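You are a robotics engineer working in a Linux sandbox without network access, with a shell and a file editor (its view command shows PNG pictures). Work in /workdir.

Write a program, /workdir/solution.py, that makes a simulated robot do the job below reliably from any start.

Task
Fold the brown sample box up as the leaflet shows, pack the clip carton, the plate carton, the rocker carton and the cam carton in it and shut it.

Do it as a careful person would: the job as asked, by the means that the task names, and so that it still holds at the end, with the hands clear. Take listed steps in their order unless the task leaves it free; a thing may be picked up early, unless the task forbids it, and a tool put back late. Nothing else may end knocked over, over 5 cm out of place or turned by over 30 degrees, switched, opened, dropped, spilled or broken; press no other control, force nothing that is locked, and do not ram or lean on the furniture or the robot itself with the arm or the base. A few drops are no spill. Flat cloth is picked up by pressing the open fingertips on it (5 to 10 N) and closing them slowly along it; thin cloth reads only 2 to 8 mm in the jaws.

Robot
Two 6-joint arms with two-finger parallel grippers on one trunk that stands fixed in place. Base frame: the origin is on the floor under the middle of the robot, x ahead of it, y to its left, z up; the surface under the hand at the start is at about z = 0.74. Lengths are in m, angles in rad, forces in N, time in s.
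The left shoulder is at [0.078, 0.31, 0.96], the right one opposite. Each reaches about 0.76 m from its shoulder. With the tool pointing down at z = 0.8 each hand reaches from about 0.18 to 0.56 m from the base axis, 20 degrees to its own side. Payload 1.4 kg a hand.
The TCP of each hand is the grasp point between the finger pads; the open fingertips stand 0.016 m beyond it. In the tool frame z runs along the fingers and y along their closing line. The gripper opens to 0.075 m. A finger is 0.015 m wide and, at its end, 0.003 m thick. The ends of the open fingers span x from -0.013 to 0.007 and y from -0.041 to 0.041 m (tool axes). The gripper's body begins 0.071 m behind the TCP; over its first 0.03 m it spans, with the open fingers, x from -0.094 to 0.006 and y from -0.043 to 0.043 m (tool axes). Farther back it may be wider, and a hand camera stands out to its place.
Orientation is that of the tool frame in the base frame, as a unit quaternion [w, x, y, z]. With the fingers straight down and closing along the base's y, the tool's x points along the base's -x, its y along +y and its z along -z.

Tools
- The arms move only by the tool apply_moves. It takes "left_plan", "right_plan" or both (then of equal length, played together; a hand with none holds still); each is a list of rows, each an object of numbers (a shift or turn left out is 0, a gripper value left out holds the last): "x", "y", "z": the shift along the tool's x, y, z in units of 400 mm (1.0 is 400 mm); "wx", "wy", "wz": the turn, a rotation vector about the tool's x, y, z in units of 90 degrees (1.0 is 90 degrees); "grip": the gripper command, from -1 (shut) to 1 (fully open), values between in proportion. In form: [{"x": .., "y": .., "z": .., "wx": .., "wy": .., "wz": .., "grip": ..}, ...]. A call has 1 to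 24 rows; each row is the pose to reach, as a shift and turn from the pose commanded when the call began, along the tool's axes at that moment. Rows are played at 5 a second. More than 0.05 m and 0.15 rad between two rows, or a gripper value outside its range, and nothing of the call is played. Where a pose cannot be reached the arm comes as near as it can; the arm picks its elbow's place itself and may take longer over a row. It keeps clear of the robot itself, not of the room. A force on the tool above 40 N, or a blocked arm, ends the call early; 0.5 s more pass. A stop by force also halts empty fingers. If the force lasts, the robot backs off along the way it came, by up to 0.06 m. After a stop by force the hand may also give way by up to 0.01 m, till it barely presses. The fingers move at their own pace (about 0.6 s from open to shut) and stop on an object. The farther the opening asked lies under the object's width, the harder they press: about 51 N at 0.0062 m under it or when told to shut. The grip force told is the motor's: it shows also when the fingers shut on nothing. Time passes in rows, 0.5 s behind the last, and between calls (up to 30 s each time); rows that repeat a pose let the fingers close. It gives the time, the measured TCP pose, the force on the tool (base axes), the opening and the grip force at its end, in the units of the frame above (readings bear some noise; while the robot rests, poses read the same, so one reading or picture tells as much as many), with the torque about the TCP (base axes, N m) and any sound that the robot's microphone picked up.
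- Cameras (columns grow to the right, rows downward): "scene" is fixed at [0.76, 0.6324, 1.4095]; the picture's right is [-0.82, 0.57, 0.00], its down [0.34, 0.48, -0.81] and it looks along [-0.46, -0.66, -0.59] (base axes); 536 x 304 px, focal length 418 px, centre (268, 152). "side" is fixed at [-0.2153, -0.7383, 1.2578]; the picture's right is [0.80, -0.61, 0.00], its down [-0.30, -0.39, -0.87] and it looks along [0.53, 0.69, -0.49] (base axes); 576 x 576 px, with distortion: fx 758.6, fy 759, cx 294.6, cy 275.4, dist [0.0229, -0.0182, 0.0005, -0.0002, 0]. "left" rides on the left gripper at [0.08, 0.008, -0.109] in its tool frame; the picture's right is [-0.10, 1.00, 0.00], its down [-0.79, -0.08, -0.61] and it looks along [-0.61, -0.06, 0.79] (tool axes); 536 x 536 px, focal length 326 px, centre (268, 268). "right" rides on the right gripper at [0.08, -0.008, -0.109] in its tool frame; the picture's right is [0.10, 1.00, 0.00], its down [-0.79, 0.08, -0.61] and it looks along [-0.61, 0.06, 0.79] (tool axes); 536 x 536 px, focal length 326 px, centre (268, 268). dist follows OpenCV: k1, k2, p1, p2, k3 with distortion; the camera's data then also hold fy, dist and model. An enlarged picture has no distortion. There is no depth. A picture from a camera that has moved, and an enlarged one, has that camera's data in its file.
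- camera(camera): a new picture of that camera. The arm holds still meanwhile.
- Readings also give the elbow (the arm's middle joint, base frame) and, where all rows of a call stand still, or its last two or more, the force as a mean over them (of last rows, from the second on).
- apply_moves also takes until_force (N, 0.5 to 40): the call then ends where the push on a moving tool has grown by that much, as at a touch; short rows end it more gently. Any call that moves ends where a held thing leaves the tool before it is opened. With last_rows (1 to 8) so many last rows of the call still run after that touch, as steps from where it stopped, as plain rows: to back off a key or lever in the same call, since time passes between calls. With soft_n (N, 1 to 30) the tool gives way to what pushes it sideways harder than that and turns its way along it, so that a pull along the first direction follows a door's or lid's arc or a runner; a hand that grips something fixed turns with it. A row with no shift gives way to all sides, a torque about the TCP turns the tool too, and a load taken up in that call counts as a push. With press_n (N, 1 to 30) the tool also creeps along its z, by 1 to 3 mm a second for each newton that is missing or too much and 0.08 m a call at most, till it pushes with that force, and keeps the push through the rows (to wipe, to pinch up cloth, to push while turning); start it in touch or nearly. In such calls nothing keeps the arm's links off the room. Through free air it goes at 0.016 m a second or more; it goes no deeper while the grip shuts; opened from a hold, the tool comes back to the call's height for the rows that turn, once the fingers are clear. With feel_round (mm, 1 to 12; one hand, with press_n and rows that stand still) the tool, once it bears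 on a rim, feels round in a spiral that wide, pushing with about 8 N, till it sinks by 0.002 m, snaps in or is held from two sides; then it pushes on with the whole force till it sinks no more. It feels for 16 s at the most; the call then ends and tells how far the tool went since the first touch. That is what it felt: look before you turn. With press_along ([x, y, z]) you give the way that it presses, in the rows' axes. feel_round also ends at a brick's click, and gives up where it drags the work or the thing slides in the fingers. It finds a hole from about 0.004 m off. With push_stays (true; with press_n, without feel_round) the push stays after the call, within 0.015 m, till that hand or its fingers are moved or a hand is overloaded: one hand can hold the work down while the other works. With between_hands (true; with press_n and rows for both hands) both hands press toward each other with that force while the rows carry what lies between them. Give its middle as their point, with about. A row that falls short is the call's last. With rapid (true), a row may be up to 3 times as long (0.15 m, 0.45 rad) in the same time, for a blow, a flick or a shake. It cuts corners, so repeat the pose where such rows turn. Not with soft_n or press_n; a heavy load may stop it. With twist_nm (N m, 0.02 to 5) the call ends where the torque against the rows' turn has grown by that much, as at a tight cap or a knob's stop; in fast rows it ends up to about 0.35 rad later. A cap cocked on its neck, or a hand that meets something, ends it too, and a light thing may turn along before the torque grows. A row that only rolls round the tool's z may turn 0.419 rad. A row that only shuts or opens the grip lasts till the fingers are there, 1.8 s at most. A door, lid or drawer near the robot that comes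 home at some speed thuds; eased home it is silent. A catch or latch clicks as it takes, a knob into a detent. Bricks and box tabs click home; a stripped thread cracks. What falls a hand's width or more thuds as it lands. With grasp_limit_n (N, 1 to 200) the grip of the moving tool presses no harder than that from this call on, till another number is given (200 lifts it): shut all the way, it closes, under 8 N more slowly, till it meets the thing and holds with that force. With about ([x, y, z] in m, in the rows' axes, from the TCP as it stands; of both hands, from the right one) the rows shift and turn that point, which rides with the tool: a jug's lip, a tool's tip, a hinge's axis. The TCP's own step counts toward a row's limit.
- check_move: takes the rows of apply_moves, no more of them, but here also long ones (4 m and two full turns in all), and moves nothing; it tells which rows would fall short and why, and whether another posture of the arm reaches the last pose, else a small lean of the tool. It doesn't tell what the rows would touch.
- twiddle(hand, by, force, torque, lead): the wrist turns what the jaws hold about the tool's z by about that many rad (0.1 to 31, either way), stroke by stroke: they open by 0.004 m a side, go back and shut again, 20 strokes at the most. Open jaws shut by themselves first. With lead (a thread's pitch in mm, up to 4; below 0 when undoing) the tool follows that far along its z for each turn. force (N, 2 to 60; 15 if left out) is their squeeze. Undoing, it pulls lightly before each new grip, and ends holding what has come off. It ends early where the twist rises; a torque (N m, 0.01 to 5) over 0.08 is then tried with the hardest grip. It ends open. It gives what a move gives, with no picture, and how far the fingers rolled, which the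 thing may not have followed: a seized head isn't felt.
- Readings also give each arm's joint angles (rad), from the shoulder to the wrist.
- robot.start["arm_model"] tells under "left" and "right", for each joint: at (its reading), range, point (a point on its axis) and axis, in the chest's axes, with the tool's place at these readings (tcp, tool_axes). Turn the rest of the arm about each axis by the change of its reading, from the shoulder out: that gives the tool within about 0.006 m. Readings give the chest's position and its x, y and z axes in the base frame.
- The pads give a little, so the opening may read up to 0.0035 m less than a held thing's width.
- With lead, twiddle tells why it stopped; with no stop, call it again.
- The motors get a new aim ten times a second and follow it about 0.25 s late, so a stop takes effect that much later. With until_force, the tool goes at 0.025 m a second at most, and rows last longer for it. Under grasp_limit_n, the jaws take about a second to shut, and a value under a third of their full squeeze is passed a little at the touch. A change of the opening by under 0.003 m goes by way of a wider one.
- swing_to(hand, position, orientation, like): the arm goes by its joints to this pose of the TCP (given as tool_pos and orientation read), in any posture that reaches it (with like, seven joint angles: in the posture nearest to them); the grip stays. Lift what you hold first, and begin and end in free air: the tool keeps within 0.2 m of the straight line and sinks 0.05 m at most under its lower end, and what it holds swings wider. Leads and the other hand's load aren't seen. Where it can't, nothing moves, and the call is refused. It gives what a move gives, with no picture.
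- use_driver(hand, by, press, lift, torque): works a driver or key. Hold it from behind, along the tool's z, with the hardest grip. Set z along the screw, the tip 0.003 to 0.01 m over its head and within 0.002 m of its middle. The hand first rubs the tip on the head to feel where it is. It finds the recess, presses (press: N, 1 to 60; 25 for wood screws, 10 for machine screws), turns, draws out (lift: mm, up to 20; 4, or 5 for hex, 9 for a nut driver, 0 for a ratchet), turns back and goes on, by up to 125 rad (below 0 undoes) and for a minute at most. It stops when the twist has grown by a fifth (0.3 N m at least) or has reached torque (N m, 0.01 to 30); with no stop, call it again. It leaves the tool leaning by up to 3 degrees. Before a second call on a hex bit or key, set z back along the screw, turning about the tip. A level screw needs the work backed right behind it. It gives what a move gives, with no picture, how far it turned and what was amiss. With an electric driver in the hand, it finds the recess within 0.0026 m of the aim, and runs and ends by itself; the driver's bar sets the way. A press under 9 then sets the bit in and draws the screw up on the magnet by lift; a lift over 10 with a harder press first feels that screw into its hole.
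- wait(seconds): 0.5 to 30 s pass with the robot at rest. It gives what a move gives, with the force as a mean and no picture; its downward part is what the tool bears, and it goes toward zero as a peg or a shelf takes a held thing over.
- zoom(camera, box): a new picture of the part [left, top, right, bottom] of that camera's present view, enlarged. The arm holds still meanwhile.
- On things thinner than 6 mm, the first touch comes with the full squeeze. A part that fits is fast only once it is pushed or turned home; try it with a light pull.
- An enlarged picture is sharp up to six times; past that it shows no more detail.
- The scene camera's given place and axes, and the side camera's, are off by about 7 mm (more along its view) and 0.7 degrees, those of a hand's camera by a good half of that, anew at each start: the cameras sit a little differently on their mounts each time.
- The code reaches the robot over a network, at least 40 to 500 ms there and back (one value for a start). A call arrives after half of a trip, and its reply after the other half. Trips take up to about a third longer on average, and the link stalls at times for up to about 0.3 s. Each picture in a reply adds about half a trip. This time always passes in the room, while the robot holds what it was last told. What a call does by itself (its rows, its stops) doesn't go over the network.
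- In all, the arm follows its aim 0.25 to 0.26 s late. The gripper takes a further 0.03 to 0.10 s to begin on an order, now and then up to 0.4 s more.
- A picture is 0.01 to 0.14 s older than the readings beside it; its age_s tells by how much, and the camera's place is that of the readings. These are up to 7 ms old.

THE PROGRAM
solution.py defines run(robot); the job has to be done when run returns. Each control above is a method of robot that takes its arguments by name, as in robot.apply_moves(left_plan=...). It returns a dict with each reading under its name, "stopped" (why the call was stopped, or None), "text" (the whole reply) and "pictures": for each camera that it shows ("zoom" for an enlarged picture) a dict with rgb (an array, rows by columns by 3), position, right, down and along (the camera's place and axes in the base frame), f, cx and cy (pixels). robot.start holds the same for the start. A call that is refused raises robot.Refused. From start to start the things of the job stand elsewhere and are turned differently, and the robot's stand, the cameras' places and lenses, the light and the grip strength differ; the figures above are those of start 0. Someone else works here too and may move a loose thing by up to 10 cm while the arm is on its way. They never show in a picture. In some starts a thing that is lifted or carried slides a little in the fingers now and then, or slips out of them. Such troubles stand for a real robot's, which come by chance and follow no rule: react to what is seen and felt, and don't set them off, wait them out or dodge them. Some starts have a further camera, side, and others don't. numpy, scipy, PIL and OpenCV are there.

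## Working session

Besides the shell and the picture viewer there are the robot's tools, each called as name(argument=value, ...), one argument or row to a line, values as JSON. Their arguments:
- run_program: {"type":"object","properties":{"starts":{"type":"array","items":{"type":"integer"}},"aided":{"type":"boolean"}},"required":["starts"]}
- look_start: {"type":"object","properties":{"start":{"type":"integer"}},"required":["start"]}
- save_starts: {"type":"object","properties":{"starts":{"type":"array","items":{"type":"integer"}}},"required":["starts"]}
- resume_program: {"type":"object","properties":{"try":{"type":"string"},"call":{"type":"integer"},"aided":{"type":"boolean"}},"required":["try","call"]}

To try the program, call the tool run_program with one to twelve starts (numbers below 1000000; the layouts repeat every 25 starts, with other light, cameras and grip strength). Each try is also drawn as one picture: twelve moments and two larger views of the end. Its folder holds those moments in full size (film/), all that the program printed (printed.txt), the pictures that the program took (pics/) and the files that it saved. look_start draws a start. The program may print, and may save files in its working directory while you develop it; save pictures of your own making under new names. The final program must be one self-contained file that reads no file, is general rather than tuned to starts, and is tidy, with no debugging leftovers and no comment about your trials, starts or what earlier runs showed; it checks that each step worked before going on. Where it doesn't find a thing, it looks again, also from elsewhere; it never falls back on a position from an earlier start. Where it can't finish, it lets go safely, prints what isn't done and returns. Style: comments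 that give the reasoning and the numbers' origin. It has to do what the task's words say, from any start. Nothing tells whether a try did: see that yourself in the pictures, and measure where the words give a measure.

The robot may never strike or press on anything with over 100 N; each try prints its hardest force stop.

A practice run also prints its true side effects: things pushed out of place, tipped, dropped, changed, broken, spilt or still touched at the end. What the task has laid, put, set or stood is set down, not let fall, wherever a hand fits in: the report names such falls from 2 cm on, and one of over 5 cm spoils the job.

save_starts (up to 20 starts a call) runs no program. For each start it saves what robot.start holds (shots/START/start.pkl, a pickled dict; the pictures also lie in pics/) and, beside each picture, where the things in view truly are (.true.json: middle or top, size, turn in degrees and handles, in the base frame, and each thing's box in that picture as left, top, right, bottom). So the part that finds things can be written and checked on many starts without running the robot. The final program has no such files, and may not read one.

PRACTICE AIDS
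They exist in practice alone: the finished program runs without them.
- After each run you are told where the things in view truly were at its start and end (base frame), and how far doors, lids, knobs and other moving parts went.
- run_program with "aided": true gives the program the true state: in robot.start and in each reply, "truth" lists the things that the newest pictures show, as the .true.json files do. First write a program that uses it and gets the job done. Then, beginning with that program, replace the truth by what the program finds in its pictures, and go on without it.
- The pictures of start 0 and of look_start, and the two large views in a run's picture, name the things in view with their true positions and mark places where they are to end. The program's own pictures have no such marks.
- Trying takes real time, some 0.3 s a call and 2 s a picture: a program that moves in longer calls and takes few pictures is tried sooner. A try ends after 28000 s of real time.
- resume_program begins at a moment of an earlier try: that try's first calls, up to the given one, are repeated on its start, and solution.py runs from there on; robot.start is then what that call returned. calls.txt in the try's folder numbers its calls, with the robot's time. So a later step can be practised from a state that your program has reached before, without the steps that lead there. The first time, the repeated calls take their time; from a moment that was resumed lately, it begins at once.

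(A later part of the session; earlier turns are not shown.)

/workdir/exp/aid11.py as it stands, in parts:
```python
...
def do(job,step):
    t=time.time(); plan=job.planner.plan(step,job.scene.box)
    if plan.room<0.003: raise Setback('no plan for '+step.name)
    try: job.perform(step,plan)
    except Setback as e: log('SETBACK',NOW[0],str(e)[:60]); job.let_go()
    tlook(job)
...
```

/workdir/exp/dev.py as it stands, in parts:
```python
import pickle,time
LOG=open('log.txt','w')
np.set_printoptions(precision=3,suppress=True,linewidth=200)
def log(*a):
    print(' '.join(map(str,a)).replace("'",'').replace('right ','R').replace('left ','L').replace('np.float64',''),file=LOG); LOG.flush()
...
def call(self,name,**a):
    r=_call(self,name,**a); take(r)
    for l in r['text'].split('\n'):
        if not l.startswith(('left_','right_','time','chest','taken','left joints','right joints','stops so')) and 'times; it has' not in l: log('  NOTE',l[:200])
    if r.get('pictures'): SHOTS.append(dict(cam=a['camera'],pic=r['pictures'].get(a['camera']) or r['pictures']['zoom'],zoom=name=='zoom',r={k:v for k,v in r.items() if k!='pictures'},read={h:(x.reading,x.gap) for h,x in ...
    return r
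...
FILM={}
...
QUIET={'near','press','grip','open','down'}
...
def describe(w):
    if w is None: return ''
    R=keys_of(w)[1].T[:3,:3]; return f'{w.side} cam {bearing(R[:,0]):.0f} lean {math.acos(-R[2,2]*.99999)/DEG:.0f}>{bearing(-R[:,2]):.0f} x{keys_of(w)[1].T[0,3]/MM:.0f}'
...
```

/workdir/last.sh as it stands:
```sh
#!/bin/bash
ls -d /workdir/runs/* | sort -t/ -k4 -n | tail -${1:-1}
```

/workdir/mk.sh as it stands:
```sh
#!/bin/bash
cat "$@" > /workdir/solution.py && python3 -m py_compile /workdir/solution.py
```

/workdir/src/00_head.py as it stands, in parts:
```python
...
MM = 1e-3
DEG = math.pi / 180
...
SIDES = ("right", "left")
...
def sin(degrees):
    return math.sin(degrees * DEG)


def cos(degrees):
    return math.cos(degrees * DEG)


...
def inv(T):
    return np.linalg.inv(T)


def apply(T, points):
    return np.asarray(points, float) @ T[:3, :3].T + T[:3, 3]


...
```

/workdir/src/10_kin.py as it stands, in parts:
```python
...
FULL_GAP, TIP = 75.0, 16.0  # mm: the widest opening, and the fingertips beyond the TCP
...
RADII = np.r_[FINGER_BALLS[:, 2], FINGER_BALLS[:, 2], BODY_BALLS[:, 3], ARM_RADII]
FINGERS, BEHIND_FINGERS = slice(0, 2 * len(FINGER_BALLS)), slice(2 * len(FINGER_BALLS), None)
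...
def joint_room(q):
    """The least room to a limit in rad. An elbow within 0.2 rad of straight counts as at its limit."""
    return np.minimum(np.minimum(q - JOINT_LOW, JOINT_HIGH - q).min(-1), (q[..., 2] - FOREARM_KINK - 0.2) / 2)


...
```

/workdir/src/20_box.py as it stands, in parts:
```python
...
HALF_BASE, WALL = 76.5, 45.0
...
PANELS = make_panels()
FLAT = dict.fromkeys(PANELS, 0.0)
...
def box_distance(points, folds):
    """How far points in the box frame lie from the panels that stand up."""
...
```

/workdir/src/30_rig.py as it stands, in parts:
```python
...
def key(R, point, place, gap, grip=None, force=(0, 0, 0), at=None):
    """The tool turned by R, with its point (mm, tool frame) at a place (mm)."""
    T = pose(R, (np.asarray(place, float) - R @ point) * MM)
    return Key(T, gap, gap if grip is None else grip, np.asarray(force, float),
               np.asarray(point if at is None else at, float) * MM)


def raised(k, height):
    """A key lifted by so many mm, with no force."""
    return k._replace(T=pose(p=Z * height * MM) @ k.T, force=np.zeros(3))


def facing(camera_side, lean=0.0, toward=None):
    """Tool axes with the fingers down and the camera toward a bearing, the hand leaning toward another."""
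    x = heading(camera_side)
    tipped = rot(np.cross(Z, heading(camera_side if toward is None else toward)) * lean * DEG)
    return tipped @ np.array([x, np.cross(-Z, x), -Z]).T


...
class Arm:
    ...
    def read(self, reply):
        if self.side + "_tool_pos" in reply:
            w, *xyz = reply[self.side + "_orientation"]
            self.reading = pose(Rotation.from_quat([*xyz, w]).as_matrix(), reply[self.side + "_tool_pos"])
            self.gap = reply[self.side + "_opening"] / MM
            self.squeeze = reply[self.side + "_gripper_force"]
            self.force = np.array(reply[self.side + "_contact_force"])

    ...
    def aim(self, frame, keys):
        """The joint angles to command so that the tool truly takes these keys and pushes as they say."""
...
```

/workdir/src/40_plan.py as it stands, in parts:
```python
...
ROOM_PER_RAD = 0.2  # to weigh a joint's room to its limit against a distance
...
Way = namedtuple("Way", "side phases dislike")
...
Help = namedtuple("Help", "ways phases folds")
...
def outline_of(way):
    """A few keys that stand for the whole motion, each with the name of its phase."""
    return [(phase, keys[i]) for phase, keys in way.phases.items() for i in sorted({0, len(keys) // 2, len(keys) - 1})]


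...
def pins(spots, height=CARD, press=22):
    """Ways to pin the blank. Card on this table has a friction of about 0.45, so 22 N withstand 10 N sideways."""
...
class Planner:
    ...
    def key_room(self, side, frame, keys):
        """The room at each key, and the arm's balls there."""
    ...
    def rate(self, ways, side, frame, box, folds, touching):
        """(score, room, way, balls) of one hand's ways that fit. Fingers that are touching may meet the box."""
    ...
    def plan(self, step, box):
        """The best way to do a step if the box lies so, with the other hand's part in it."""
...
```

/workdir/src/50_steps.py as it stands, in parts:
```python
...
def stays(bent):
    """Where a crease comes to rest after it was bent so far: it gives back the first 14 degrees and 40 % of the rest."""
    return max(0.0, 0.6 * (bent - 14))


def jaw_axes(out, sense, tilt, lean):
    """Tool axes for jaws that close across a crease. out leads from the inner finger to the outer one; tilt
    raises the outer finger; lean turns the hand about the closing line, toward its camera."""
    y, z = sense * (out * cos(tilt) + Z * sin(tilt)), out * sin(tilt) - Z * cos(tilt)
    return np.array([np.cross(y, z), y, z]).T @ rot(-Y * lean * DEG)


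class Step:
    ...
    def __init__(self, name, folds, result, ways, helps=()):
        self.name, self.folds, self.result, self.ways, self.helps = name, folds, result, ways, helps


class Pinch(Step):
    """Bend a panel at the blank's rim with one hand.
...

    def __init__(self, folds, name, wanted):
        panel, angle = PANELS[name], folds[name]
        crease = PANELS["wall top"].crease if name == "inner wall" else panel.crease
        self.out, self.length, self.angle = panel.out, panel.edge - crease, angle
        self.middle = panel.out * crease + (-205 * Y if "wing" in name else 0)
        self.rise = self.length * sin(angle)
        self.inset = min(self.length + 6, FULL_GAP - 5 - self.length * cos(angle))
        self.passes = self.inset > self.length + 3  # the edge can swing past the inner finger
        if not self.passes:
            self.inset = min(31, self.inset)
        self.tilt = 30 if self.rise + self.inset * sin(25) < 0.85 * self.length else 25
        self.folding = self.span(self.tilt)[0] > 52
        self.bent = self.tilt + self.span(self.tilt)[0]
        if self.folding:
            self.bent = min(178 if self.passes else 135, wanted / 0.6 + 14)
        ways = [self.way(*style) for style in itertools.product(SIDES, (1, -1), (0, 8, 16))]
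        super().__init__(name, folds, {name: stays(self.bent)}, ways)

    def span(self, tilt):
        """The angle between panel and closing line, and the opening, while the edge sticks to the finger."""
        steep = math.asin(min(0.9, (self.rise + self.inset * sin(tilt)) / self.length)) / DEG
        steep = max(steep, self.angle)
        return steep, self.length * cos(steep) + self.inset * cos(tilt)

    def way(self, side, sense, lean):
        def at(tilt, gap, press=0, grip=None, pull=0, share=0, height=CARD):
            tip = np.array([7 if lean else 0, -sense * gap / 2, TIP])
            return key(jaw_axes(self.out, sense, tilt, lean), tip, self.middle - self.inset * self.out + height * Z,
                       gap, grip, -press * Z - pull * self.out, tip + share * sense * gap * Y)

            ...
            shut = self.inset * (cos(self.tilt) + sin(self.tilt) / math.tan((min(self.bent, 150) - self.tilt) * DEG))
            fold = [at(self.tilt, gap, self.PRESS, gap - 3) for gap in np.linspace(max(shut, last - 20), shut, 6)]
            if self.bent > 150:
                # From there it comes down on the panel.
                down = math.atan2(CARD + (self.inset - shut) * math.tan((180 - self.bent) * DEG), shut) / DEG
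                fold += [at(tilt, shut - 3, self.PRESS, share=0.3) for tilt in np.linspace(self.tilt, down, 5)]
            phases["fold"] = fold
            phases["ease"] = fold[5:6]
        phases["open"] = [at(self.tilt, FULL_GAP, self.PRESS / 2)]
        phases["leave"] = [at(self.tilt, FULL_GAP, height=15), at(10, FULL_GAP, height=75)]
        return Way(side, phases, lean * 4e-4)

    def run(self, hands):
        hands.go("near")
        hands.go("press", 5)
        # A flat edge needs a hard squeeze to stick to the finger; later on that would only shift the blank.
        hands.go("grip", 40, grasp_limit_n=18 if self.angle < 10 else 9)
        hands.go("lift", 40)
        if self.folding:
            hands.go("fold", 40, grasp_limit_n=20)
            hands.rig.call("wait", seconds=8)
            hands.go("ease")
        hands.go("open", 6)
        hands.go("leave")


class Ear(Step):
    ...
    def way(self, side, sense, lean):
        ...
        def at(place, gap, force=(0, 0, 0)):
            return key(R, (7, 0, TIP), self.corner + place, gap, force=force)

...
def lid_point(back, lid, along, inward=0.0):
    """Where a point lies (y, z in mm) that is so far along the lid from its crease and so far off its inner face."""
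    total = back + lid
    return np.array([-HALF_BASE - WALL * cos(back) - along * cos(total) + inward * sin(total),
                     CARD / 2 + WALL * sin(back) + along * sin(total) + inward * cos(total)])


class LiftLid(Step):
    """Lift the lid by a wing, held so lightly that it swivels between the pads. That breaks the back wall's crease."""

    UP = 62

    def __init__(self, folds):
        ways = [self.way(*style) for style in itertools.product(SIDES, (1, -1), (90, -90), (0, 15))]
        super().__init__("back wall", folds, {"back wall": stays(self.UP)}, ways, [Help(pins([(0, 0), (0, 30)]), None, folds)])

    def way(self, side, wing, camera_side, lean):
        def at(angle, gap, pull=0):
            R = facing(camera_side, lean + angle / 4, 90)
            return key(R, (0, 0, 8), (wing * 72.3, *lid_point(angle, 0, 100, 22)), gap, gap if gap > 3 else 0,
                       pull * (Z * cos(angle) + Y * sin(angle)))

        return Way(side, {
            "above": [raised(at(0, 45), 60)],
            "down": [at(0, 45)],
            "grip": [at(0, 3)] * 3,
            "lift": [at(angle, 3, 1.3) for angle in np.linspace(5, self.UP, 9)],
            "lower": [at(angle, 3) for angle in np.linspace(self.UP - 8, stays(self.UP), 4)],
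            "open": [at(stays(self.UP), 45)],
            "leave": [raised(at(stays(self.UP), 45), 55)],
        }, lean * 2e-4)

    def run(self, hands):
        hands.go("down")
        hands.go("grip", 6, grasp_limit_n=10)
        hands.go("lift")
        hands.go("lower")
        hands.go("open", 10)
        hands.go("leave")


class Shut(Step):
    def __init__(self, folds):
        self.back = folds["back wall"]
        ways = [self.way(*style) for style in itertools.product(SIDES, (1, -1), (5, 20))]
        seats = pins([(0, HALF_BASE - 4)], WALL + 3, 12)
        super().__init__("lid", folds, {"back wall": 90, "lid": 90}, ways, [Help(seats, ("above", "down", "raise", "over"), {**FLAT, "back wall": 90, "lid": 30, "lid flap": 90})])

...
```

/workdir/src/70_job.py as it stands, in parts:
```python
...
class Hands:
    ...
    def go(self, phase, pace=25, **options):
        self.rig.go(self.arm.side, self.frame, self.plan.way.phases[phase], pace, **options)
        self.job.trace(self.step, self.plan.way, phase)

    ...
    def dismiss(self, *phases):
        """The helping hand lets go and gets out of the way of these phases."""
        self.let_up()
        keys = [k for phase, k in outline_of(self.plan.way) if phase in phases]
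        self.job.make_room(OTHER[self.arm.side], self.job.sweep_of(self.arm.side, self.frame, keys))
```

resume_program(
  try="034_start11",
  call=200,
  aided=true,
)

```text
start 11: the program ran to its end; ended at 505 s after 41 calls; force stops 0; side effects: none; picture: runs/041_start11/film.png
truly, at the start (base frame, m): brown sample box middle [0.326, -0.135, 0.741], turned 179.0 degrees; clip carton middle [0.424, 0.205, 0.75], turned -6.0 degrees; brown sample box inside top [0.326, -0.136, 0.743], turned 179.0 degrees; plate carton middle [0.568, 0.138, 0.75], turned 155.0 degrees; rocker carton middle [0.296, 0.133, 0.75], turned -175.0 degrees; cam carton middle [0.393, 0.101, 0.75], turned -72.0 degrees; brown sample box right front ear middle [0.228, -0.032, 0.741], turned to -0.0 degrees (shut 90.0, open 0.0); rocker middle [0.405, 0.303, 0.747], turned -84.0 degrees; brown sample box front wall middle [0.327, -0.035, 0.741], turned to -0.0 degrees (shut 90.0, open 0.0); brown sample box wall top middle [0.328, -0.01, 0.741], turned to -0.0 degrees (shut 90.0, open 0.0); dimmer knob middle [0.33, 0.35, 0.747], turned -90.0 degrees; brown sample box right side middle [0.227, -0.134, 0.741], turned to 0.0 degrees (shut 90.0, open 0.0); brown sample box inner wall middle [0.328, 0.016, 0.741], turned to 0.0 degrees (shut 90.0, open 0.0); rocker middle [0.405, 0.359, 0.747], turned -94.0 degrees; lamp lens middle [0.33, 0.41, 0.746], turned -90.0 degrees; rocker middle [0.405, 0.415, 0.747], turned -87.0 degrees
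truly, at the end (base frame, m): brown sample box middle [0.37, -0.13, 0.742], turned 173.0 degrees; clip carton middle [0.424, 0.205, 0.75], turned -6.0 degrees; brown sample box inside top [0.37, -0.132, 0.743], turned 173.0 degrees; plate carton middle [0.568, 0.138, 0.75], turned 155.0 degrees; rocker carton middle [0.296, 0.133, 0.75], turned -175.0 degrees; cam carton middle [0.393, 0.101, 0.75], turned -72.0 degrees; brown sample box left lid wing middle [0.424, -0.334, 0.757], turned to 67.6 degrees (shut 90.0, open 0.0); brown sample box lid middle [0.346, -0.322, 0.741], turned to 0.0 degrees (shut 90.0, open 0.0); brown sample box lid flap middle [0.335, -0.41, 0.742], turned to 0.4 degrees (shut 90.0, open 0.0); brown sample box left back ear middle [0.412, -0.211, 0.764], turned to 84.4 degrees (shut 90.0, open 0.0); brown sample box back wall middle [0.358, -0.228, 0.742], turned to -0.0 degrees (shut 90.0, open 0.0); brown sample box right lid wing middle [0.258, -0.314, 0.742], turned to 0.4 degrees (shut 90.0, open 0.0); brown sample box right back ear middle [0.31, -0.196, 0.764], turned to 90.3 degrees (shut 90.0, open 0.0); brown sample box left side middle [0.447, -0.14, 0.764], turned to 88.7 degrees (shut 90.0, open 0.0); leaflet middle [0.632, -0.265, 0.873], turned -88.0 degrees; brown sample box right side middle [0.294, -0.12, 0.764], turned to 88.7 degrees (shut 90.0, open 0.0)
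truly, parts that move: brown sample box right front ear turns from 90 (shut) to 0 (open) degrees: -0 at the start, -0 to 89.6 on the way, 89.6 at the end; brown sample box front wall turns from 90 (shut) to 0 (open) degrees: -0 at the start, -0 to 89.5 on the way, 89.5 at the end; brown sample box wall top turns from 90 (shut) to 0 (open) degrees: -0 at the start, -0 to 77.7 on the way, 77.6 at the end; brown sample box right side turns from 90 (shut) to 0 (open) degrees: 0 at the start, 0 to 88.8 on the way, 88.7 at the end; brown sample box inner wall turns from 90 (shut) to 0 (open) degrees: 0 at the start, 0 to 101.2 on the way, 101.2 at the end; brown sample box left side turns from 90 (shut) to 0 (open) degrees: 88.8 at the start, 88.7 to 88.8 on the way, 88.7 at the end; brown sample box left back ear turns from 90 (shut) to 0 (open) degrees: 84.5 at the start, 84.4 to 84.5 on the way, 84.4 at the end; brown sample box right back ear turns from 90 (shut) to 0 (open) degrees: 90.5 at the start, 90.3 to 90.5 on the way, 90.3 at the end
```

```bash
cd /workdir && cat $(./last.sh)/log.txt | cut -c1-200
```

```text
  look [ 0.377 -0.135] -1 10 {wall top: 78, Rfront ear: 90, inner wall: 101, front wall: 90, Lside: 89, Rside: 89, Lback ear: 84, Rback ear: 90, Lfront ear: 90}
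429s Pinch Llid wing room 22 Rcam 90 lean 2>-0 x79 |
   lift: err [-6. -1. -3.] gap 53/60 sq 2 F [-9. -5. 38.] box [1. 0. 2.] -1 0 {Llid wing: 51}
   leave: err [45. -7. 71.] gap 75/75 sq 0 F [-5.  1.  0.] box [2. 0. 2.] 0 0 {Llid wing: 24}
  look [ 0.379 -0.135] -1 9 {}
449s Pinch Llid wing room 17 Rcam 90 lean 0>-180 x79 |
   lift: err [-7.  0. -2.] gap 46/48 sq 5 F [-3. -3. 25.] box [0. 0. 2.] -1 0 {Llid wing: 77}
   fold: err [ 6. -3.  1.] gap 31/23 sq 15 F [ 2.  0. 20.] box [-4.  3.  2.] -4 0 {Llid wing: 61}
   leave: err [-1. -1.  1.] gap 75/75 sq 0 F [-6.  1.  0.] box [-5.  4.  1.] -5 0 {Llid wing: 37}
  look [ 0.374 -0.131] -6 9 {}
477s Pinch Llid wing room 13 Rcam 90 lean 0>-180 x69 |
   lift: err [-3.  0. -1.] gap 48/53 sq 5 F [-1.  1. 20.] box [0. 0. 2.] 1 0 {Llid wing: 91}
   fold: err [ 9.  0. -0.] gap 22/22 sq 5 F [ 1.  1. 15.] box [-1. -0.  2.] 0 0 {Llid wing: 116}
   leave: err [-1.  0.  0.] gap 75/75 sq 0 F [-1. -0.  0.] box [-4.  1.  2.] -1 0 {Llid wing: 68}
  look [ 0.37 -0.13] -7 9 {}
SETBACK no plan for Rlid wing
```

```bash
cd /workdir && python3 - <<'E'
s=open('/workdir/src/50_steps.py').read()
a=s.index('    def __init__(self, folds, name, wanted):'); b=s.index('    def span(self, tilt):')
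s=s[:a]+'''    def __init__(self, folds, name, wanted):
        panel, angle = PANELS[name], max(0, folds[name])
        crease = PANELS["wall top"].crease if name == "inner wall" else panel.crease
        self.out, self.length, self.angle = panel.out, panel.edge - crease, angle
        self.middle = panel.out * crease + (-205 * Y if "wing" in name else 0)
        self.rise = self.length * sin(angle)
        self.inset = min(31 if angle < 10 else 52, FULL_GAP - 5 - self.length * cos(angle))
        self.tilt = 30 if angle > 10 or self.length > 40 else 27
        # The edge only slides along the rubber pad once it meets it at about 58 degrees.
        self.folding = self.span(self.tilt)[0] > 58 and name != "inner wall"
        self.bent = self.tilt + self.span(self.tilt)[0]
        if self.folding:
            # Past 135 degrees a side's ears run into the flat walls; a short inset leaves the fingertip no lever.
            self.bent = min(135 if "side" in name else 125 if self.inset < 42 else 172, wanted / 0.6 + 14)
        ways = [self.way(*style) for style in itertools.product(SIDES, (1, -1), (0, 8, 16))]
        super().__init__(name, folds, {name: stays(self.bent)}, ways)

'''+s[b:]
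a=s.index('        if self.folding:\n            # The outer tip runs'); b=s.index('        phases["open"]')
s=s[:a]+'''        if self.folding:
            # Once the panel lies flat on the outer finger, that finger's tip goes round the crease with it.
            def beyond(angle, pull):
                radius = self.inset * sin(self.tilt)
                ahead, up = self.inset + radius * cos(angle), radius * sin(angle)
                gap = math.hypot(ahead, up)
                return at(math.atan2(up, ahead) / DEG, gap, self.PRESS, gap - 2, pull, -0.3 * cos(angle))

            shutting = np.linspace(last - 15, self.inset * cos(self.tilt), 4)
            fold = [at(self.tilt, gap, self.PRESS, gap - 3, 5) for gap in shutting]
            fold += [beyond(angle, 6 * sin(angle)) for angle in np.linspace(90 + self.tilt, self.bent, 5)]
            phases["fold"] = fold + fold[-1:] * 7 + [at(self.tilt, gap, self.PRESS) for gap in (last - 10, last, last + 5)]
'''+s[b:]
s=s.replace('''            hands.rig.call("wait", seconds=8)
            hands.go("ease")
''','')
open('/workdir/src/50_steps.py','w').write(s)
s=open('/workdir/exp/dev.py').read()
s=s.replace("    for l in r['text'].split('\\n'):","    print(name,r['text'],file=TXT,flush=True)\n    for l in r['text'].split('\\n'):").replace("LOG=open(","TXT=open('texts.txt','w'); LOG=open(")
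open('/workdir/exp/dev.py','w').write(s)
E
cat > exp/e12.py <<'E'
def main(job):
    f=job.scene.folds; f.update({n:90 for n in PANELS if 'lid' not in n and n not in('base','back wall')}); QUIET.update(['ease'])
    for n in ('right lid wing','left lid wing','lid flap'):
        for i in range(5):
            if f[n]<84: do(job,Pinch(dict(f),n,90))
    QUIET.clear()
    for p in ('lift','raise','over','wings','flap','dwell','leave'): FILM[p]=('side',(0,-60,70),0.35)
    do(job,LiftLid(dict(f)))
    do(job,Shut(dict(f)))
E
./mk.sh src/*.py exp/dev.py exp/aid11.py exp/e12.py &&  python3 mock.py 11 "{}" "(0.377,-0.135,-1)"
```

```text
0s Pinch Rlid wing room 15 Rcam 90 lean 2>-180 x-79 |
13s Pinch Rlid wing room 19 Rcam 90 lean 0>-180 x-74 |
27s Pinch Rlid wing room 21 Rcam 90 lean 0>-180 x-66 |
46s Pinch Llid wing room 25 Rcam 90 lean 2>-0 x79 |
60s Pinch Llid wing room 19 Rcam 90 lean 0>-180 x74 |
74s Pinch Llid wing room 15 Rcam 90 lean 0>-180 x66 |
94s Pinch lid flap room 28 Rcam 180 lean 2>-90 x0 |
106s Pinch lid flap room 27 Rcam 180 lean 8>-180 x5 |
124s Pinch lid flap room 31 Rcam 180 lean 8>-180 x5 |
142s LiftLid back wall room 34 Rcam 90 lean 0>-180 x72 | Lcam 88 lean 22>120 x-1
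168s Shut lid room 31 Rcam 167 lean 44>-120 x1 | Lcam 180 lean 22>90 x0
cpu 1.7360992431640625
```

resume_program(
  try="034_start11",
  call=200,
  aided=true,
)

```text
start 11: the program ran to its end; ended at 713 s after 158 calls; force stops 1, the hardest at 40 N; side effects: none; picture: runs/042_start11/film.png
truly, at the start (base frame, m): brown sample box middle [0.326, -0.135, 0.741], turned 179.0 degrees; clip carton middle [0.424, 0.205, 0.75], turned -6.0 degrees; brown sample box inside top [0.326, -0.136, 0.743], turned 179.0 degrees; plate carton middle [0.568, 0.138, 0.75], turned 155.0 degrees; rocker carton middle [0.296, 0.133, 0.75], turned -175.0 degrees; cam carton middle [0.393, 0.101, 0.75], turned -72.0 degrees; brown sample box right front ear middle [0.228, -0.032, 0.741], turned to -0.0 degrees (shut 90.0, open 0.0); rocker middle [0.405, 0.303, 0.747], turned -84.0 degrees; brown sample box front wall middle [0.327, -0.035, 0.741], turned to -0.0 degrees (shut 90.0, open 0.0); brown sample box wall top middle [0.328, -0.01, 0.741], turned to -0.0 degrees (shut 90.0, open 0.0); dimmer knob middle [0.33, 0.35, 0.747], turned -90.0 degrees; brown sample box right side middle [0.227, -0.134, 0.741], turned to 0.0 degrees (shut 90.0, open 0.0); brown sample box inner wall middle [0.328, 0.016, 0.741], turned to 0.0 degrees (shut 90.0, open 0.0); rocker middle [0.405, 0.359, 0.747], turned -94.0 degrees; lamp lens middle [0.33, 0.41, 0.746], turned -90.0 degrees; rocker middle [0.405, 0.415, 0.747], turned -87.0 degrees
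truly, at the end (base frame, m): brown sample box middle [0.374, -0.121, 0.741], turned 177.0 degrees; clip carton middle [0.424, 0.205, 0.75], turned -6.0 degrees; brown sample box inside top [0.374, -0.123, 0.743], turned 177.0 degrees; plate carton middle [0.568, 0.138, 0.75], turned 155.0 degrees; rocker carton middle [0.296, 0.133, 0.75], turned -175.0 degrees; cam carton middle [0.393, 0.101, 0.75], turned -72.0 degrees; brown sample box left back ear middle [0.422, -0.199, 0.765], turned to 85.0 degrees (shut 90.0, open 0.0); brown sample box right back ear middle [0.319, -0.191, 0.765], turned to 90.0 degrees (shut 90.0, open 0.0); brown sample box wall top middle [0.378, -0.047, 0.787], turned to 77.3 degrees (shut 90.0, open 0.0); brown sample box left side middle [0.451, -0.125, 0.764], turned to 88.6 degrees (shut 90.0, open 0.0); brown sample box back wall middle [0.37, -0.219, 0.747], turned to 13.3 degrees (shut 90.0, open 0.0); brown sample box right side middle [0.297, -0.117, 0.764], turned to 88.6 degrees (shut 90.0, open 0.0); brown sample box inner wall middle [0.378, -0.051, 0.766], turned to 101.5 degrees (shut 90.0, open 0.0); brown sample box front wall middle [0.378, -0.044, 0.764], turned to 89.5 degrees (shut 90.0, open 0.0); brown sample box right front ear middle [0.329, -0.045, 0.765], turned to 89.6 degrees (shut 90.0, open 0.0); brown sample box left lid wing middle [0.439, -0.314, 0.783], turned to 85.1 degrees (shut 90.0, open 0.0)
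truly, parts that move: brown sample box right front ear turns from 90 (shut) to 0 (open) degrees: -0 at the start, -0 to 89.7 on the way, 89.6 at the end; brown sample box front wall turns from 90 (shut) to 0 (open) degrees: -0 at the start, -0 to 89.6 on the way, 89.5 at the end; brown sample box wall top turns from 90 (shut) to 0 (open) degrees: -0 at the start, -0 to 77.7 on the way, 77.3 at the end; brown sample box right side turns from 90 (shut) to 0 (open) degrees: 0 at the start, 0 to 88.8 on the way, 88.6 at the end; brown sample box inner wall turns from 90 (shut) to 0 (open) degrees: 0 at the start, 0 to 101.5 on the way, 101.5 at the end; brown sample box left side turns from 90 (shut) to 0 (open) degrees: 88.8 at the start, 88.5 to 88.8 on the way, 88.6 at the end; brown sample box left back ear turns from 90 (shut) to 0 (open) degrees: 84.5 at the start, 84 to 85.1 on the way, 85 at the end; brown sample box right back ear turns from 90 (shut) to 0 (open) degrees: 90.5 at the start, 90 to 90.5 on the way, 90 at the end
```

```bash
cd /workdir && cat $(./last.sh)/log.txt | cut -c1-200
```

```text
  look [ 0.377 -0.135] -1 10 {wall top: 78, Rfront ear: 90, inner wall: 101, front wall: 90, Lside: 89, Rside: 89, Lback ear: 84, Rback ear: 90, Lfront ear: 90}
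429s Pinch Rlid wing room 15 Rcam 90 lean 2>-180 x-79 |
   lift: err [ 1. -2. -0.] gap 59/62 sq 7 F [-1. -0. 20.] box [-1. -0.  2.] 0 0 {Rlid wing: 57}
  NOTE stopped in row 1 (Rhand): the force on the tool passed its limit at 40 N (the readings are from after the stop); the commanded pose is now the measured one
SETBACK 445.1 stopped in row 1 (Rhand): the force on the tool passed 
  look [ 0.378 -0.135] -1 10 {Rlid wing: 25}
449s Pinch Rlid wing room 19 Rcam 90 lean 0>-180 x-73 |
   lift: err [-2. -2.  2.] gap 56/48 sq 5 F [-3. -1. 22.] box [-1. -0.  2.] 0 0 {Rlid wing: 80}
   fold: err [-9. -3. -1.] gap 51/53 sq 0 F [ 0.  0. 20.] box [6. 5. 2.] 5 0 {Rlid wing: 39}
   leave: err [-0. -0. -1.] gap 75/75 sq 0 F [ 2. -1. -1.] box [6. 5. 2.] 5 0 {}
  look [ 0.384 -0.13 ] 4 10 {}
469s Pinch Rlid wing room 28 Rcam 90 lean 0>-180 x-69 |
   lift: err [10. -2. -5.] gap 32/52 sq 0 F [ 2. -1. 18.] box [ 0. -0.  2.] 0 0 {Rlid wing: 130}
   fold: err [ 2. -3. -1.] gap 56/57 sq 0 F [ 3. -1. 22.] box [ 0. -0.  2.] 0 0 {Rlid wing: 88}
   leave: err [ 1.  0. -2.] gap 75/75 sq 0 F [ 3. -0. -0.] box [ 0. -0.  2.] 0 0 {Rlid wing: 73}
  look [ 0.384 -0.13 ] 4 10 {}
488s Pinch Rlid wing room 31 Rcam 90 lean 0>-180 x-58 |
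   lift: err [ 8. -1. -5.] gap 39/56 sq 0 F [-3.  1. 20.] box [ 0. -0.  2.] 0 0 {Rlid wing: 134}
   fold: err [ 1. -2. -1.] gap 61/61 sq 0 F [ 1. -0. 21.] box [ 0. -0.  2.] 0 0 {Rlid wing: 96}
   leave: err [ 0.  1. -2.] gap 73/75 sq 0 F [3. 0. 1.] box [ 0. -0.  2.] 0 0 {Rlid wing: 87}
  look [ 0.384 -0.13 ] 4 10 {}
508s Pinch Llid wing room 10 Rcam -90 lean 2>-0 x79 |
   lift: err [-5. -0. -3.] gap 55/62 sq 8 F [-1. -0. 20.] box [ 2. -0.  2.] 0 0 {Llid wing: 52}
   leave: err [-1.  0.  1.] gap 75/75 sq 0 F [-5. -1.  0.] box [-2.  2.  2.] -1 0 {Llid wing: 23}
  look [ 0.382 -0.128] 3 9 {}
524s Pinch Llid wing room 20 Rcam 90 lean 0>-180 x74 |
   lift: err [-4.  1. -2.] gap 49/49 sq 6 F [ 1. -0. 21.] box [0. 0. 2.] -1 0 {Llid wing: 77}
   fold: err [ 2. -0. -2.] gap 53/54 sq 0 F [ 1.  1. 18.] box [-6.  4.  2.] -5 0 {Llid wing: 37}
   leave: err [-1. -0.  2.] gap 75/75 sq 0 F [-3.  0. -2.] box [-7.  4.  2.] -6 0 {}
  look [ 0.375 -0.124] -3 9 {}
545s Pinch Llid wing room 12 Rcam 90 lean 0>-180 x69 |
   lift: err [-8.  2. -3.] gap 44/51 sq 0 F [-1. -1. 22.] box [0. 0. 2.] 0 0 {Llid wing: 103}
   fold: err [-3.  2. -1.] gap 55/56 sq 0 F [-2. -0. 21.] box [0. 0. 2.] 0 0 {Llid wing: 82}
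   leave: err [-0. -0.  0.] gap 75/75 sq 0 F [-3. -0. -0.] box [0. 0. 2.] 0 0 {Llid wing: 67}
  look [ 0.375 -0.124] -3 9 {}
565s Pinch Llid wing room 10 Rcam 90 lean 0>-180 x58 |
   lift: err [-16.  -1.  -7.] gap 39/60 sq 0 F [-3. -0. 24.] box [0. 0. 2.] 0 0 {Llid wing: 130}
   fold: err [-6.  0. -1.] gap 64/65 sq 0 F [-2. -1. 24.] box [0. 0. 2.] 0 0 {Llid wing: 86}
   leave: err [-1. -0.  1.] gap 75/75 sq 0 F [-3.  1.  1.] box [-1.  1.  2.] 0 0 {}
  look [ 0.374 -0.123] -3 9 {}
585s Pinch lid flap room 28 Rcam 180 lean 2>-90 x0 |
   lift: err [ 2.  1. -0.] gap 58/61 sq 7 F [-0. -1. 20.] box [ 0. -2.  2.] 0 0 {lid flap: 55}
   leave: err [-1.  1. -3.] gap 75/75 sq 0 F [-3.  1. -1.] box [-0.  2.  2.] 0 0 {lid flap: 24}
  look [ 0.374 -0.121] -3 10 {}
597s Pinch lid flap room 28 Rcam 180 lean 8>-180 x5 |
   lift: err [ 1. -3.  0.] gap 46/48 sq 0 F [-2.  2. 20.] box [0. 0. 2.] 0 0 {lid flap: 88}
   fold: err [ 1. -4. -0.] gap 52/53 sq 0 F [ 1.  1. 21.] box [0. 0. 2.] 0 0 {lid flap: 77}
   leave: err [-3.  1. -2.] gap 75/75 sq 0 F [-3.  1. -0.] box [-0.  1.  2.] 0 0 {lid flap: 62}
  look [ 0.374 -0.12 ] -3 10 {}
615s Pinch lid flap room 32 Rcam 180 lean 8>-180 x5 |
   lift: err [-0.  9. -4.] gap 42/61 sq 0 F [-3. -0. 20.] box [0. 0. 2.] 0 0 {lid flap: 126}
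   fold: err [ 0.  2. -0.] gap 65/66 sq 0 F [ 0.  1. 22.] box [0. 0. 2.] 0 0 {lid flap: 87}
   leave: err [-2.  0. -2.] gap 73/75 sq 0 F [-1.  1. -1.] box [0. 0. 2.] 0 0 {}
  look [ 0.374 -0.12 ] -3 10 {}
633s LiftLid back wall room 35 Rcam 90 lean 0>-180 x72 | Lcam 88 lean 22>120 x-1
   down: err [-0.  0.  3.] gap 45/45 sq 0 F [-1.  0.  1.] box [0. 0. 1.] 0 0 {}
   grip: err [-0.  0.  1.] gap 3/3 sq 13 F [-2.  0.  0.] box [0. 0. 1.] 0 0 {Llid wing: 90}
   lift: err [-1. -7. -3.] gap 3/3 sq 9 F [-0. -4. -2.] box [ 0. -1.  1.] 0 0 {back wall: 56}
   lower: err [-0.  5.  6.] gap 3/3 sq 11 F [-3.  1.  3.] box [ 0. -1.  1.] 0 0 {lid: 8}
   open: err [-0.  5.  6.] gap 45/45 sq 0 F [ 0. -0. -0.] box [ 0. -1.  1.] 0 0 {back wall: 17, Llid wing: 85}
   leave: err [-2.  1. -3.] gap 45/45 sq 0 F [-1. -1. -2.] box [ 0. -1.  1.] 0 0 {}
  look [ 0.374 -0.121] -3 11 {}
670s Shut lid room 31 Rcam 177 lean 40>-98 x6 | Lcam 180 lean 22>90 x0
   down: err [0. 0. 2.] gap 4/4 sq 0 F [0. 0. 2.] box [0. 0. 1.] 0 0 {lid: -1}
   raise: err [-2.  5.  1.] gap 4/4 sq 0 F [ 3. -1.  1.] box [0. 0. 1.] 0 0 {back wall: 13}
   over: err [-2.  5.  0.] gap 4/4 sq 0 F [-2. -1. -1.] box [0. 0. 1.] 0 0 {}
   wings: err [1. 2. 0.] gap 4/4 sq 0 F [3. 0. 0.] box [0. 0. 1.] 0 0 {}
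   flap: err [-1. -0. -2.] gap 4/4 sq 0 F [-4. -2.  0.] box [0. 0. 1.] 0 0 {}
   home: err [ -9. -18. -25.] gap 4/4 sq 0 F [-3. -2.  0.] box [0. 0. 1.] 0 0 {}
   dwell: err [ -9. -18. -24.] gap 4/4 sq 0 F [-1. -2.  0.] box [0. 0. 1.] 0 0 {}
   leave: err [-1.  0. -3.] gap 4/4 sq 0 F [-1.  0. -0.] box [0. 0. 1.] 0 0 {}
  look [ 0.374 -0.121] -3 11 {}
```

```bash
cd /workdir && python3 - <<'E'
s=open('/workdir/src/50_steps.py').read()
s=s.replace('''        # The edge only slides along the rubber pad once it meets it at about 58 degrees.
        self.folding = self.span(self.tilt)[0] > 58 and name != "inner wall"
''','''        # From a lower start the edge meets the rubber pad too squarely to slide along it.
        self.folding = angle > 29 and name != "inner wall"
''')
a=s.index('class LiftLid')
s=s[:a]+'''class LiftLid(Step):
    """Stand the back wall up by a lid wing, held so lightly that it swivels between the pads."""

    def __init__(self, folds):
        self.back = folds["back wall"]
        ways = [self.way(*style) for style in itertools.product(SIDES, (1, -1), ((-90, 28), (-90, 40), (90, 60)))]
        holds = pins([(x, HALF_BASE - 4) for x in (-40, 0, 40)], WALL + 3, 12)
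        super().__init__("back wall", folds, {"back wall": 35}, ways, [Help(holds, None, folds)])

    def way(self, side, wing, style):
        camera_side, lean = style

        def at(angle, gap, pull=0):
            R = facing(camera_side, lean * angle / 90, 90)
            return key(R, (0, 0, 8), (wing * 72.3, *lid_point(angle, 0, 72, 22)), gap, gap if gap > 3 else 0,
                       pull * (Z * cos(angle) + Y * sin(angle)))

        return Way(side, {
            "above": [raised(at(self.back, 45), 60)],
            "down": [at(self.back, 45)],
            "grip": [at(self.back, 3)] * 3,
            "lift": [at(angle, 3, 3) for angle in np.linspace(self.back + 5, 90, 12)] + [at(90, 3, 3)] * 10,
            "lower": [at(angle, 3) for angle in np.linspace(80, 35, 5)],
            "open": [at(35, 45)],
            "leave": [raised(at(35, 45), 55)],
        }, lean * 2e-4)

    def run(self, hands):
        hands.go("down")
        hands.go("grip", 6, grasp_limit_n=10)
        hands.go("lift")
        hands.go("lower")
        hands.go("open", 10)
        hands.go("leave")


class Shut(Step):
    def __init__(self, folds):
        self.back, self.lid = folds["back wall"], folds["lid"]
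        ways = [self.way(*style) for style in itertools.product(SIDES, (1, -1), (5, 20))]
        seats = pins([(0, HALF_BASE - 4)], WALL + 3, 12)
        super().__init__("lid", folds, {"back wall": 90, "lid": 90}, ways, [Help(seats, ("above", "down", "raise", "over"), {**FLAT, "back wall": 90, "lid": 30, "lid flap": 90})])

    def way(self, side, sense, lean):
        def at(back, lid, along, push=0, off=0, gap=4, tilt=None):
            """The rear fingertip on the lid's outside; while the lid is low, its edge rests on the finger's side."""
            total = back + lid
            R = jaw_axes(-Y, sense, np.interp(total, (60, 140), (-40, 0)) if tilt is None else tilt, lean)
            place = lid_point(back, lid, along, -2 - off - (143 - along) * math.tan(max(0, 50 - total) * DEG))
            return key(R, (7, sense * gap / 2, TIP), (0, *place), gap, force=push * (Y * sin(total) + Z * cos(total)))

        def guide(lid, face, tilt):
            """The front finger stands before the flap, its face this far ahead of the base's middle."""
            return at(90, lid, 90, 2.3, gap=(face - lid_point(90, lid, 90, -2)[0]) / cos(tilt), tilt=tilt)

        return Way(side, {
            "above": [raised(at(self.back - 14, self.lid, 150, off=25), 60)],
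            "down": [at(self.back - 10, self.lid, 150, off=20), at(self.back - 5, self.lid, 115, off=10)],
            "raise": [at(angle, self.lid, 115, 1.3, 4) for angle in np.linspace(self.back, 90, 9)],
            "over": [at(90, angle, 115, 1.8, 3) for angle in range(10, 31, 10)],
            "wings": [at(90, angle, along, 2) for angle, along in ((35, 110), (40, 105), (45, 100), (50, 95), (55, 90))],
            "spread": [at(90, 60, 90, 2.3, gap=75, tilt=0)],
            "flap": [guide(65, 60, 5), guide(70, 58, 10), guide(75, 60, 10), guide(80, 64, 8)],
            "home": [guide(85, 76, 0), at(90, 90, 90, 8, gap=62, tilt=0), at(90, 90, 90, 14, gap=62, tilt=0)],
            "shift": [at(90, 90, 90, 3, gap=62, tilt=0), at(90, 90, 132, 3, gap=4, tilt=0)],
            "dwell": [at(90, 90, 132, 14, gap=4, tilt=0)] * 24,
            "leave": [at(90, 90, 132, 0), raised(at(90, 90, 132), 60), raised(at(90, 90, 30), 140)],
        }, lean * 2e-4)

    def run(self, hands):
        for phase in ("down", "raise", "over"):
            hands.go(phase, 15)
        hands.dismiss("wings", "flap", "home", "leave")
        for phase in ("wings", "spread", "flap", "home", "shift", "dwell"):
            hands.go(phase, 6)
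        hands.go("leave")


'''
open('/workdir/src/50_steps.py','w').write(s)
E
cat > exp/e12.py <<'E'
def main(job):
    f=job.scene.folds; f.update({n:90 for n in PANELS if n not in('lid','base','back wall')})
    QUIET.clear()
    for p in ('lift','raise','over','wings','spread','flap','home','dwell','leave'): FILM[p]=('side',(0,-40,70),0.33)
    do(job,LiftLid(dict(f)))
    do(job,Shut(dict(f)))
E
./mk.sh src/*.py exp/dev.py exp/aid11.py exp/e12.py &&  python3 mock.py 11 "{}" "(0.374,-0.12,-3)"; grep -n "63[1-4]\.. s" runs/042_start11/calls.txt; grep -n -B12 -A3 "passed its limit" runs/042_start11/texts.txt | grep -v "joint\|elbow\|orient\|chest\|left_" | cut -c1-250
```

```text
SETBACK no plan for back wall
cpu 0.17835593223571777
314:314 631.5 s apply_moves
315:315 633.2 s apply_moves
316:316 633.4 s zoom
317:317 633.6 s zoom
194-right_tool_pos: [0.3046, -0.34, 0.7746]
196-right_contact_force: [1.3, 0.2, -0.2]
197-right_wrist_torque: [0.04, 0.04, -0.02]
198-right_opening: 0.0546
199-right_gripper_force: 0.1
205-stops so far: 1, the hardest at 40 N
206:stopped in row 1 (right hand): the force on the tool passed its limit at 40 N (the readings are from after the stop); the commanded pose is now the measured one
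207-apply_moves time: 445.9
```

```bash
cd /workdir && cat >> exp/dev.py <<'E'
def why(job,step,box=None,n=5):
    P=job.planner; box=job.scene.box if box is None else box; rows=[]
    for w in step.ways:
        o=outline_of(w); ks=[k for _,k in o]; r,c=P.key_room(w.side,box,ks); i=r.argmin()
        q=job.arms[w.side].aim(box,ks); jr=ROOM_PER_RAD*joint_room(q)
        d=(box_distance(apply(inv(box),c[:,BEHIND_FINGERS]),step.folds)-RADII[BEHIND_FINGERS]).min()
        rows.append((min(r[i],d),f'{describe(w)}: {o[i][0]} {r[i]/MM:.0f} joint {jr.min()/MM:.0f} box {d/MM:.0f} q{q[i].round(1)}'))
    for r in sorted(rows,reverse=True)[:n]: log(' why',r[1])
    for h in step.helps: log(' why helps',[len(P.rate(h.ways,s,box,box,h.folds,False)) for s in SIDES])
    p=P.plan(step,box); log(' why best',round(p.room/MM),describe(p.way),*map(describe,p.helps))
E
sed -i "s/if plan.room<0.003: raise/if plan.room<0.003: why(job,step); raise/" exp/aid11.py; ./mk.sh src/*.py exp/dev.py exp/aid11.py exp/e12.py &&  python3 mock.py 11 "{}" "(0.374,-0.12,-3)"
```

```text
 why Rcam -90 lean 0>-180 x72: lift 18 joint 23 box 51 q[ 0.6  1.   1.   1.4  0.4 -0.9]
 why Rcam -90 lean 0>-180 x-72: down 15 joint 71 box 51 q[ 0.1  0.3  2.5  0.4  0.  -1.4]
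 why Rcam -90 lean 0>-180 x-72: down 15 joint 37 box 51 q[ 0.1  0.3  2.5  0.4  0.  -1.4]
 why Lcam 90 lean 0>-180 x-72: lift -21 joint -21 box 45 q[-1.2  1.4  0.2  1.4  0.   0.4]
 why Lcam 90 lean 0>-180 x72: lift -21 joint -21 box 45 q[-1.   1.5  0.2  1.4  0.   0.6]
 why helps [37, 35]
 why best 0 Rcam -90 lean 0>-180 x72 Lcam 90 lean 22>180 x-43
SETBACK no plan for back wall
cpu 0.31058597564697266
```

```bash
cd /workdir && sed -i 's/for x in (-40, 0, 40)\], WALL + 3, 12)/for x in (-66, 0, 66)], WALL + 3, 12)/' src/50_steps.py; ./mk.sh src/*.py exp/dev.py exp/aid11.py exp/e12.py &&  python3 mock.py 11 "{}" "(0.374,-0.12,-3)"
```

```text
 why Rcam -90 lean 0>-180 x72: lift 18 joint 23 box 51 q[ 0.6  1.   1.   1.4  0.4 -0.9]
 why Rcam -90 lean 0>-180 x-72: down 15 joint 71 box 51 q[ 0.1  0.3  2.5  0.4  0.  -1.4]
 why Rcam -90 lean 0>-180 x-72: down 15 joint 37 box 51 q[ 0.1  0.3  2.5  0.4  0.  -1.4]
 why Lcam 90 lean 0>-180 x-72: lift -21 joint -21 box 45 q[-1.2  1.4  0.2  1.4  0.   0.4]
 why Lcam 90 lean 0>-180 x72: lift -21 joint -21 box 45 q[-1.   1.5  0.2  1.4  0.   0.6]
 why helps [37, 32]
 why best 0 Rcam -90 lean 0>-180 x72 Lcam -135 lean 0>-180 x-66
SETBACK no plan for back wall
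cpu 0.31203675270080566
```

```bash
cd /workdir && sed -i 's/\[Help(holds, None, folds)\]/[Help(holds, None, FLAT)]/' src/50_steps.py; ./mk.sh src/*.py exp/dev.py exp/aid11.py exp/e12.py &&  python3 mock.py 11 "{}" "(0.374,-0.12,-3)"
```

```text
0s LiftLid back wall room 18 Rcam -90 lean 0>-180 x72 | Lcam 43 lean 22>90 x-69
26s Shut lid room 30 Rcam 177 lean 40>-98 x6 | Lcam 180 lean 22>90 x0
cpu 0.4806711673736572
```

resume_program(
  try="042_start11",
  call=317,
  aided=true,
)

```text
start 11: the program ran to its end; ended at 722 s after 52 calls; force stops 1, the hardest at 40 N; side effects: none; picture: runs/043_start11/film.png
truly, at the start (base frame, m): brown sample box middle [0.326, -0.135, 0.741], turned 179.0 degrees; clip carton middle [0.424, 0.205, 0.75], turned -6.0 degrees; brown sample box inside top [0.326, -0.136, 0.743], turned 179.0 degrees; plate carton middle [0.568, 0.138, 0.75], turned 155.0 degrees; rocker carton middle [0.296, 0.133, 0.75], turned -175.0 degrees; cam carton middle [0.393, 0.101, 0.75], turned -72.0 degrees; brown sample box right front ear middle [0.228, -0.032, 0.741], turned to -0.0 degrees (shut 90.0, open 0.0); rocker middle [0.405, 0.303, 0.747], turned -84.0 degrees; brown sample box front wall middle [0.327, -0.035, 0.741], turned to -0.0 degrees (shut 90.0, open 0.0); brown sample box wall top middle [0.328, -0.01, 0.741], turned to -0.0 degrees (shut 90.0, open 0.0); dimmer knob middle [0.33, 0.35, 0.747], turned -90.0 degrees; brown sample box right side middle [0.227, -0.134, 0.741], turned to 0.0 degrees (shut 90.0, open 0.0); brown sample box inner wall middle [0.328, 0.016, 0.741], turned to 0.0 degrees (shut 90.0, open 0.0); rocker middle [0.405, 0.359, 0.747], turned -94.0 degrees; lamp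 lens middle [0.33, 0.41, 0.746], turned -90.0 degrees; rocker middle [0.405, 0.415, 0.747], turned -87.0 degrees
truly, at the end (base frame, m): brown sample box middle [0.372, 0.043, 0.741], turned -177.0 degrees; clip carton middle [0.425, 0.208, 0.75], turned -9.0 degrees; brown sample box inside top [0.372, 0.041, 0.743], turned -177.0 degrees; plate carton middle [0.568, 0.138, 0.75], turned 155.0 degrees; rocker carton middle [0.292, 0.151, 0.75], turned 179.0 degrees; cam carton middle [0.401, 0.161, 0.75], turned -97.0 degrees; brown sample box lid flap middle [0.383, -0.183, 0.845], turned to 85.3 degrees (shut 90.0, open 0.0); brown sample box lid middle [0.381, -0.136, 0.787], turned to 33.5 degrees (shut 90.0, open 0.0); brown sample box right lid wing middle [0.307, -0.131, 0.803], turned to 86.3 degrees (shut 90.0, open 0.0); brown sample box left lid wing middle [0.455, -0.124, 0.803], turned to 82.3 degrees (shut 90.0, open 0.0); brown sample box wall top middle [0.369, 0.116, 0.787], turned to 77.0 degrees (shut 90.0, open 0.0); brown sample box right front ear middle [0.32, 0.114, 0.765], turned to 89.6 degrees (shut 90.0, open 0.0); brown sample box inner wall middle [0.369, 0.112, 0.766], turned to 101.8 degrees (shut 90.0, open 0.0); brown sample box front wall middle [0.369, 0.119, 0.764], turned to 89.5 degrees (shut 90.0, open 0.0); brown sample box right side middle [0.295, 0.039, 0.764], turned to 88.6 degrees (shut 90.0, open 0.0); brown sample box back wall middle [0.377, -0.056, 0.743], turned to 3.4 degrees (shut 90.0, open 0.0)
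truly, parts that move: brown sample box right front ear turns from 90 (shut) to 0 (open) degrees: -0 at the start, -0 to 89.7 on the way, 89.6 at the end; brown sample box front wall turns from 90 (shut) to 0 (open) degrees: -0 at the start, -0 to 89.6 on the way, 89.5 at the end; brown sample box wall top turns from 90 (shut) to 0 (open) degrees: -0 at the start, -0 to 77.7 on the way, 77 at the end; brown sample box right side turns from 90 (shut) to 0 (open) degrees: 0 at the start, 0 to 88.8 on the way, 88.6 at the end; brown sample box inner wall turns from 90 (shut) to 0 (open) degrees: 0 at the start, 0 to 101.8 on the way, 101.8 at the end; brown sample box left side turns from 90 (shut) to 0 (open) degrees: 88.8 at the start, 88.5 to 88.8 on the way, 88.5 at the end; brown sample box left back ear turns from 90 (shut) to 0 (open) degrees: 84.5 at the start, 84 to 85.2 on the way, 85 at the end; brown sample box right back ear turns from 90 (shut) to 0 (open) degrees: 90.5 at the start, 90 to 91.1 on the way, 91 at the end
```

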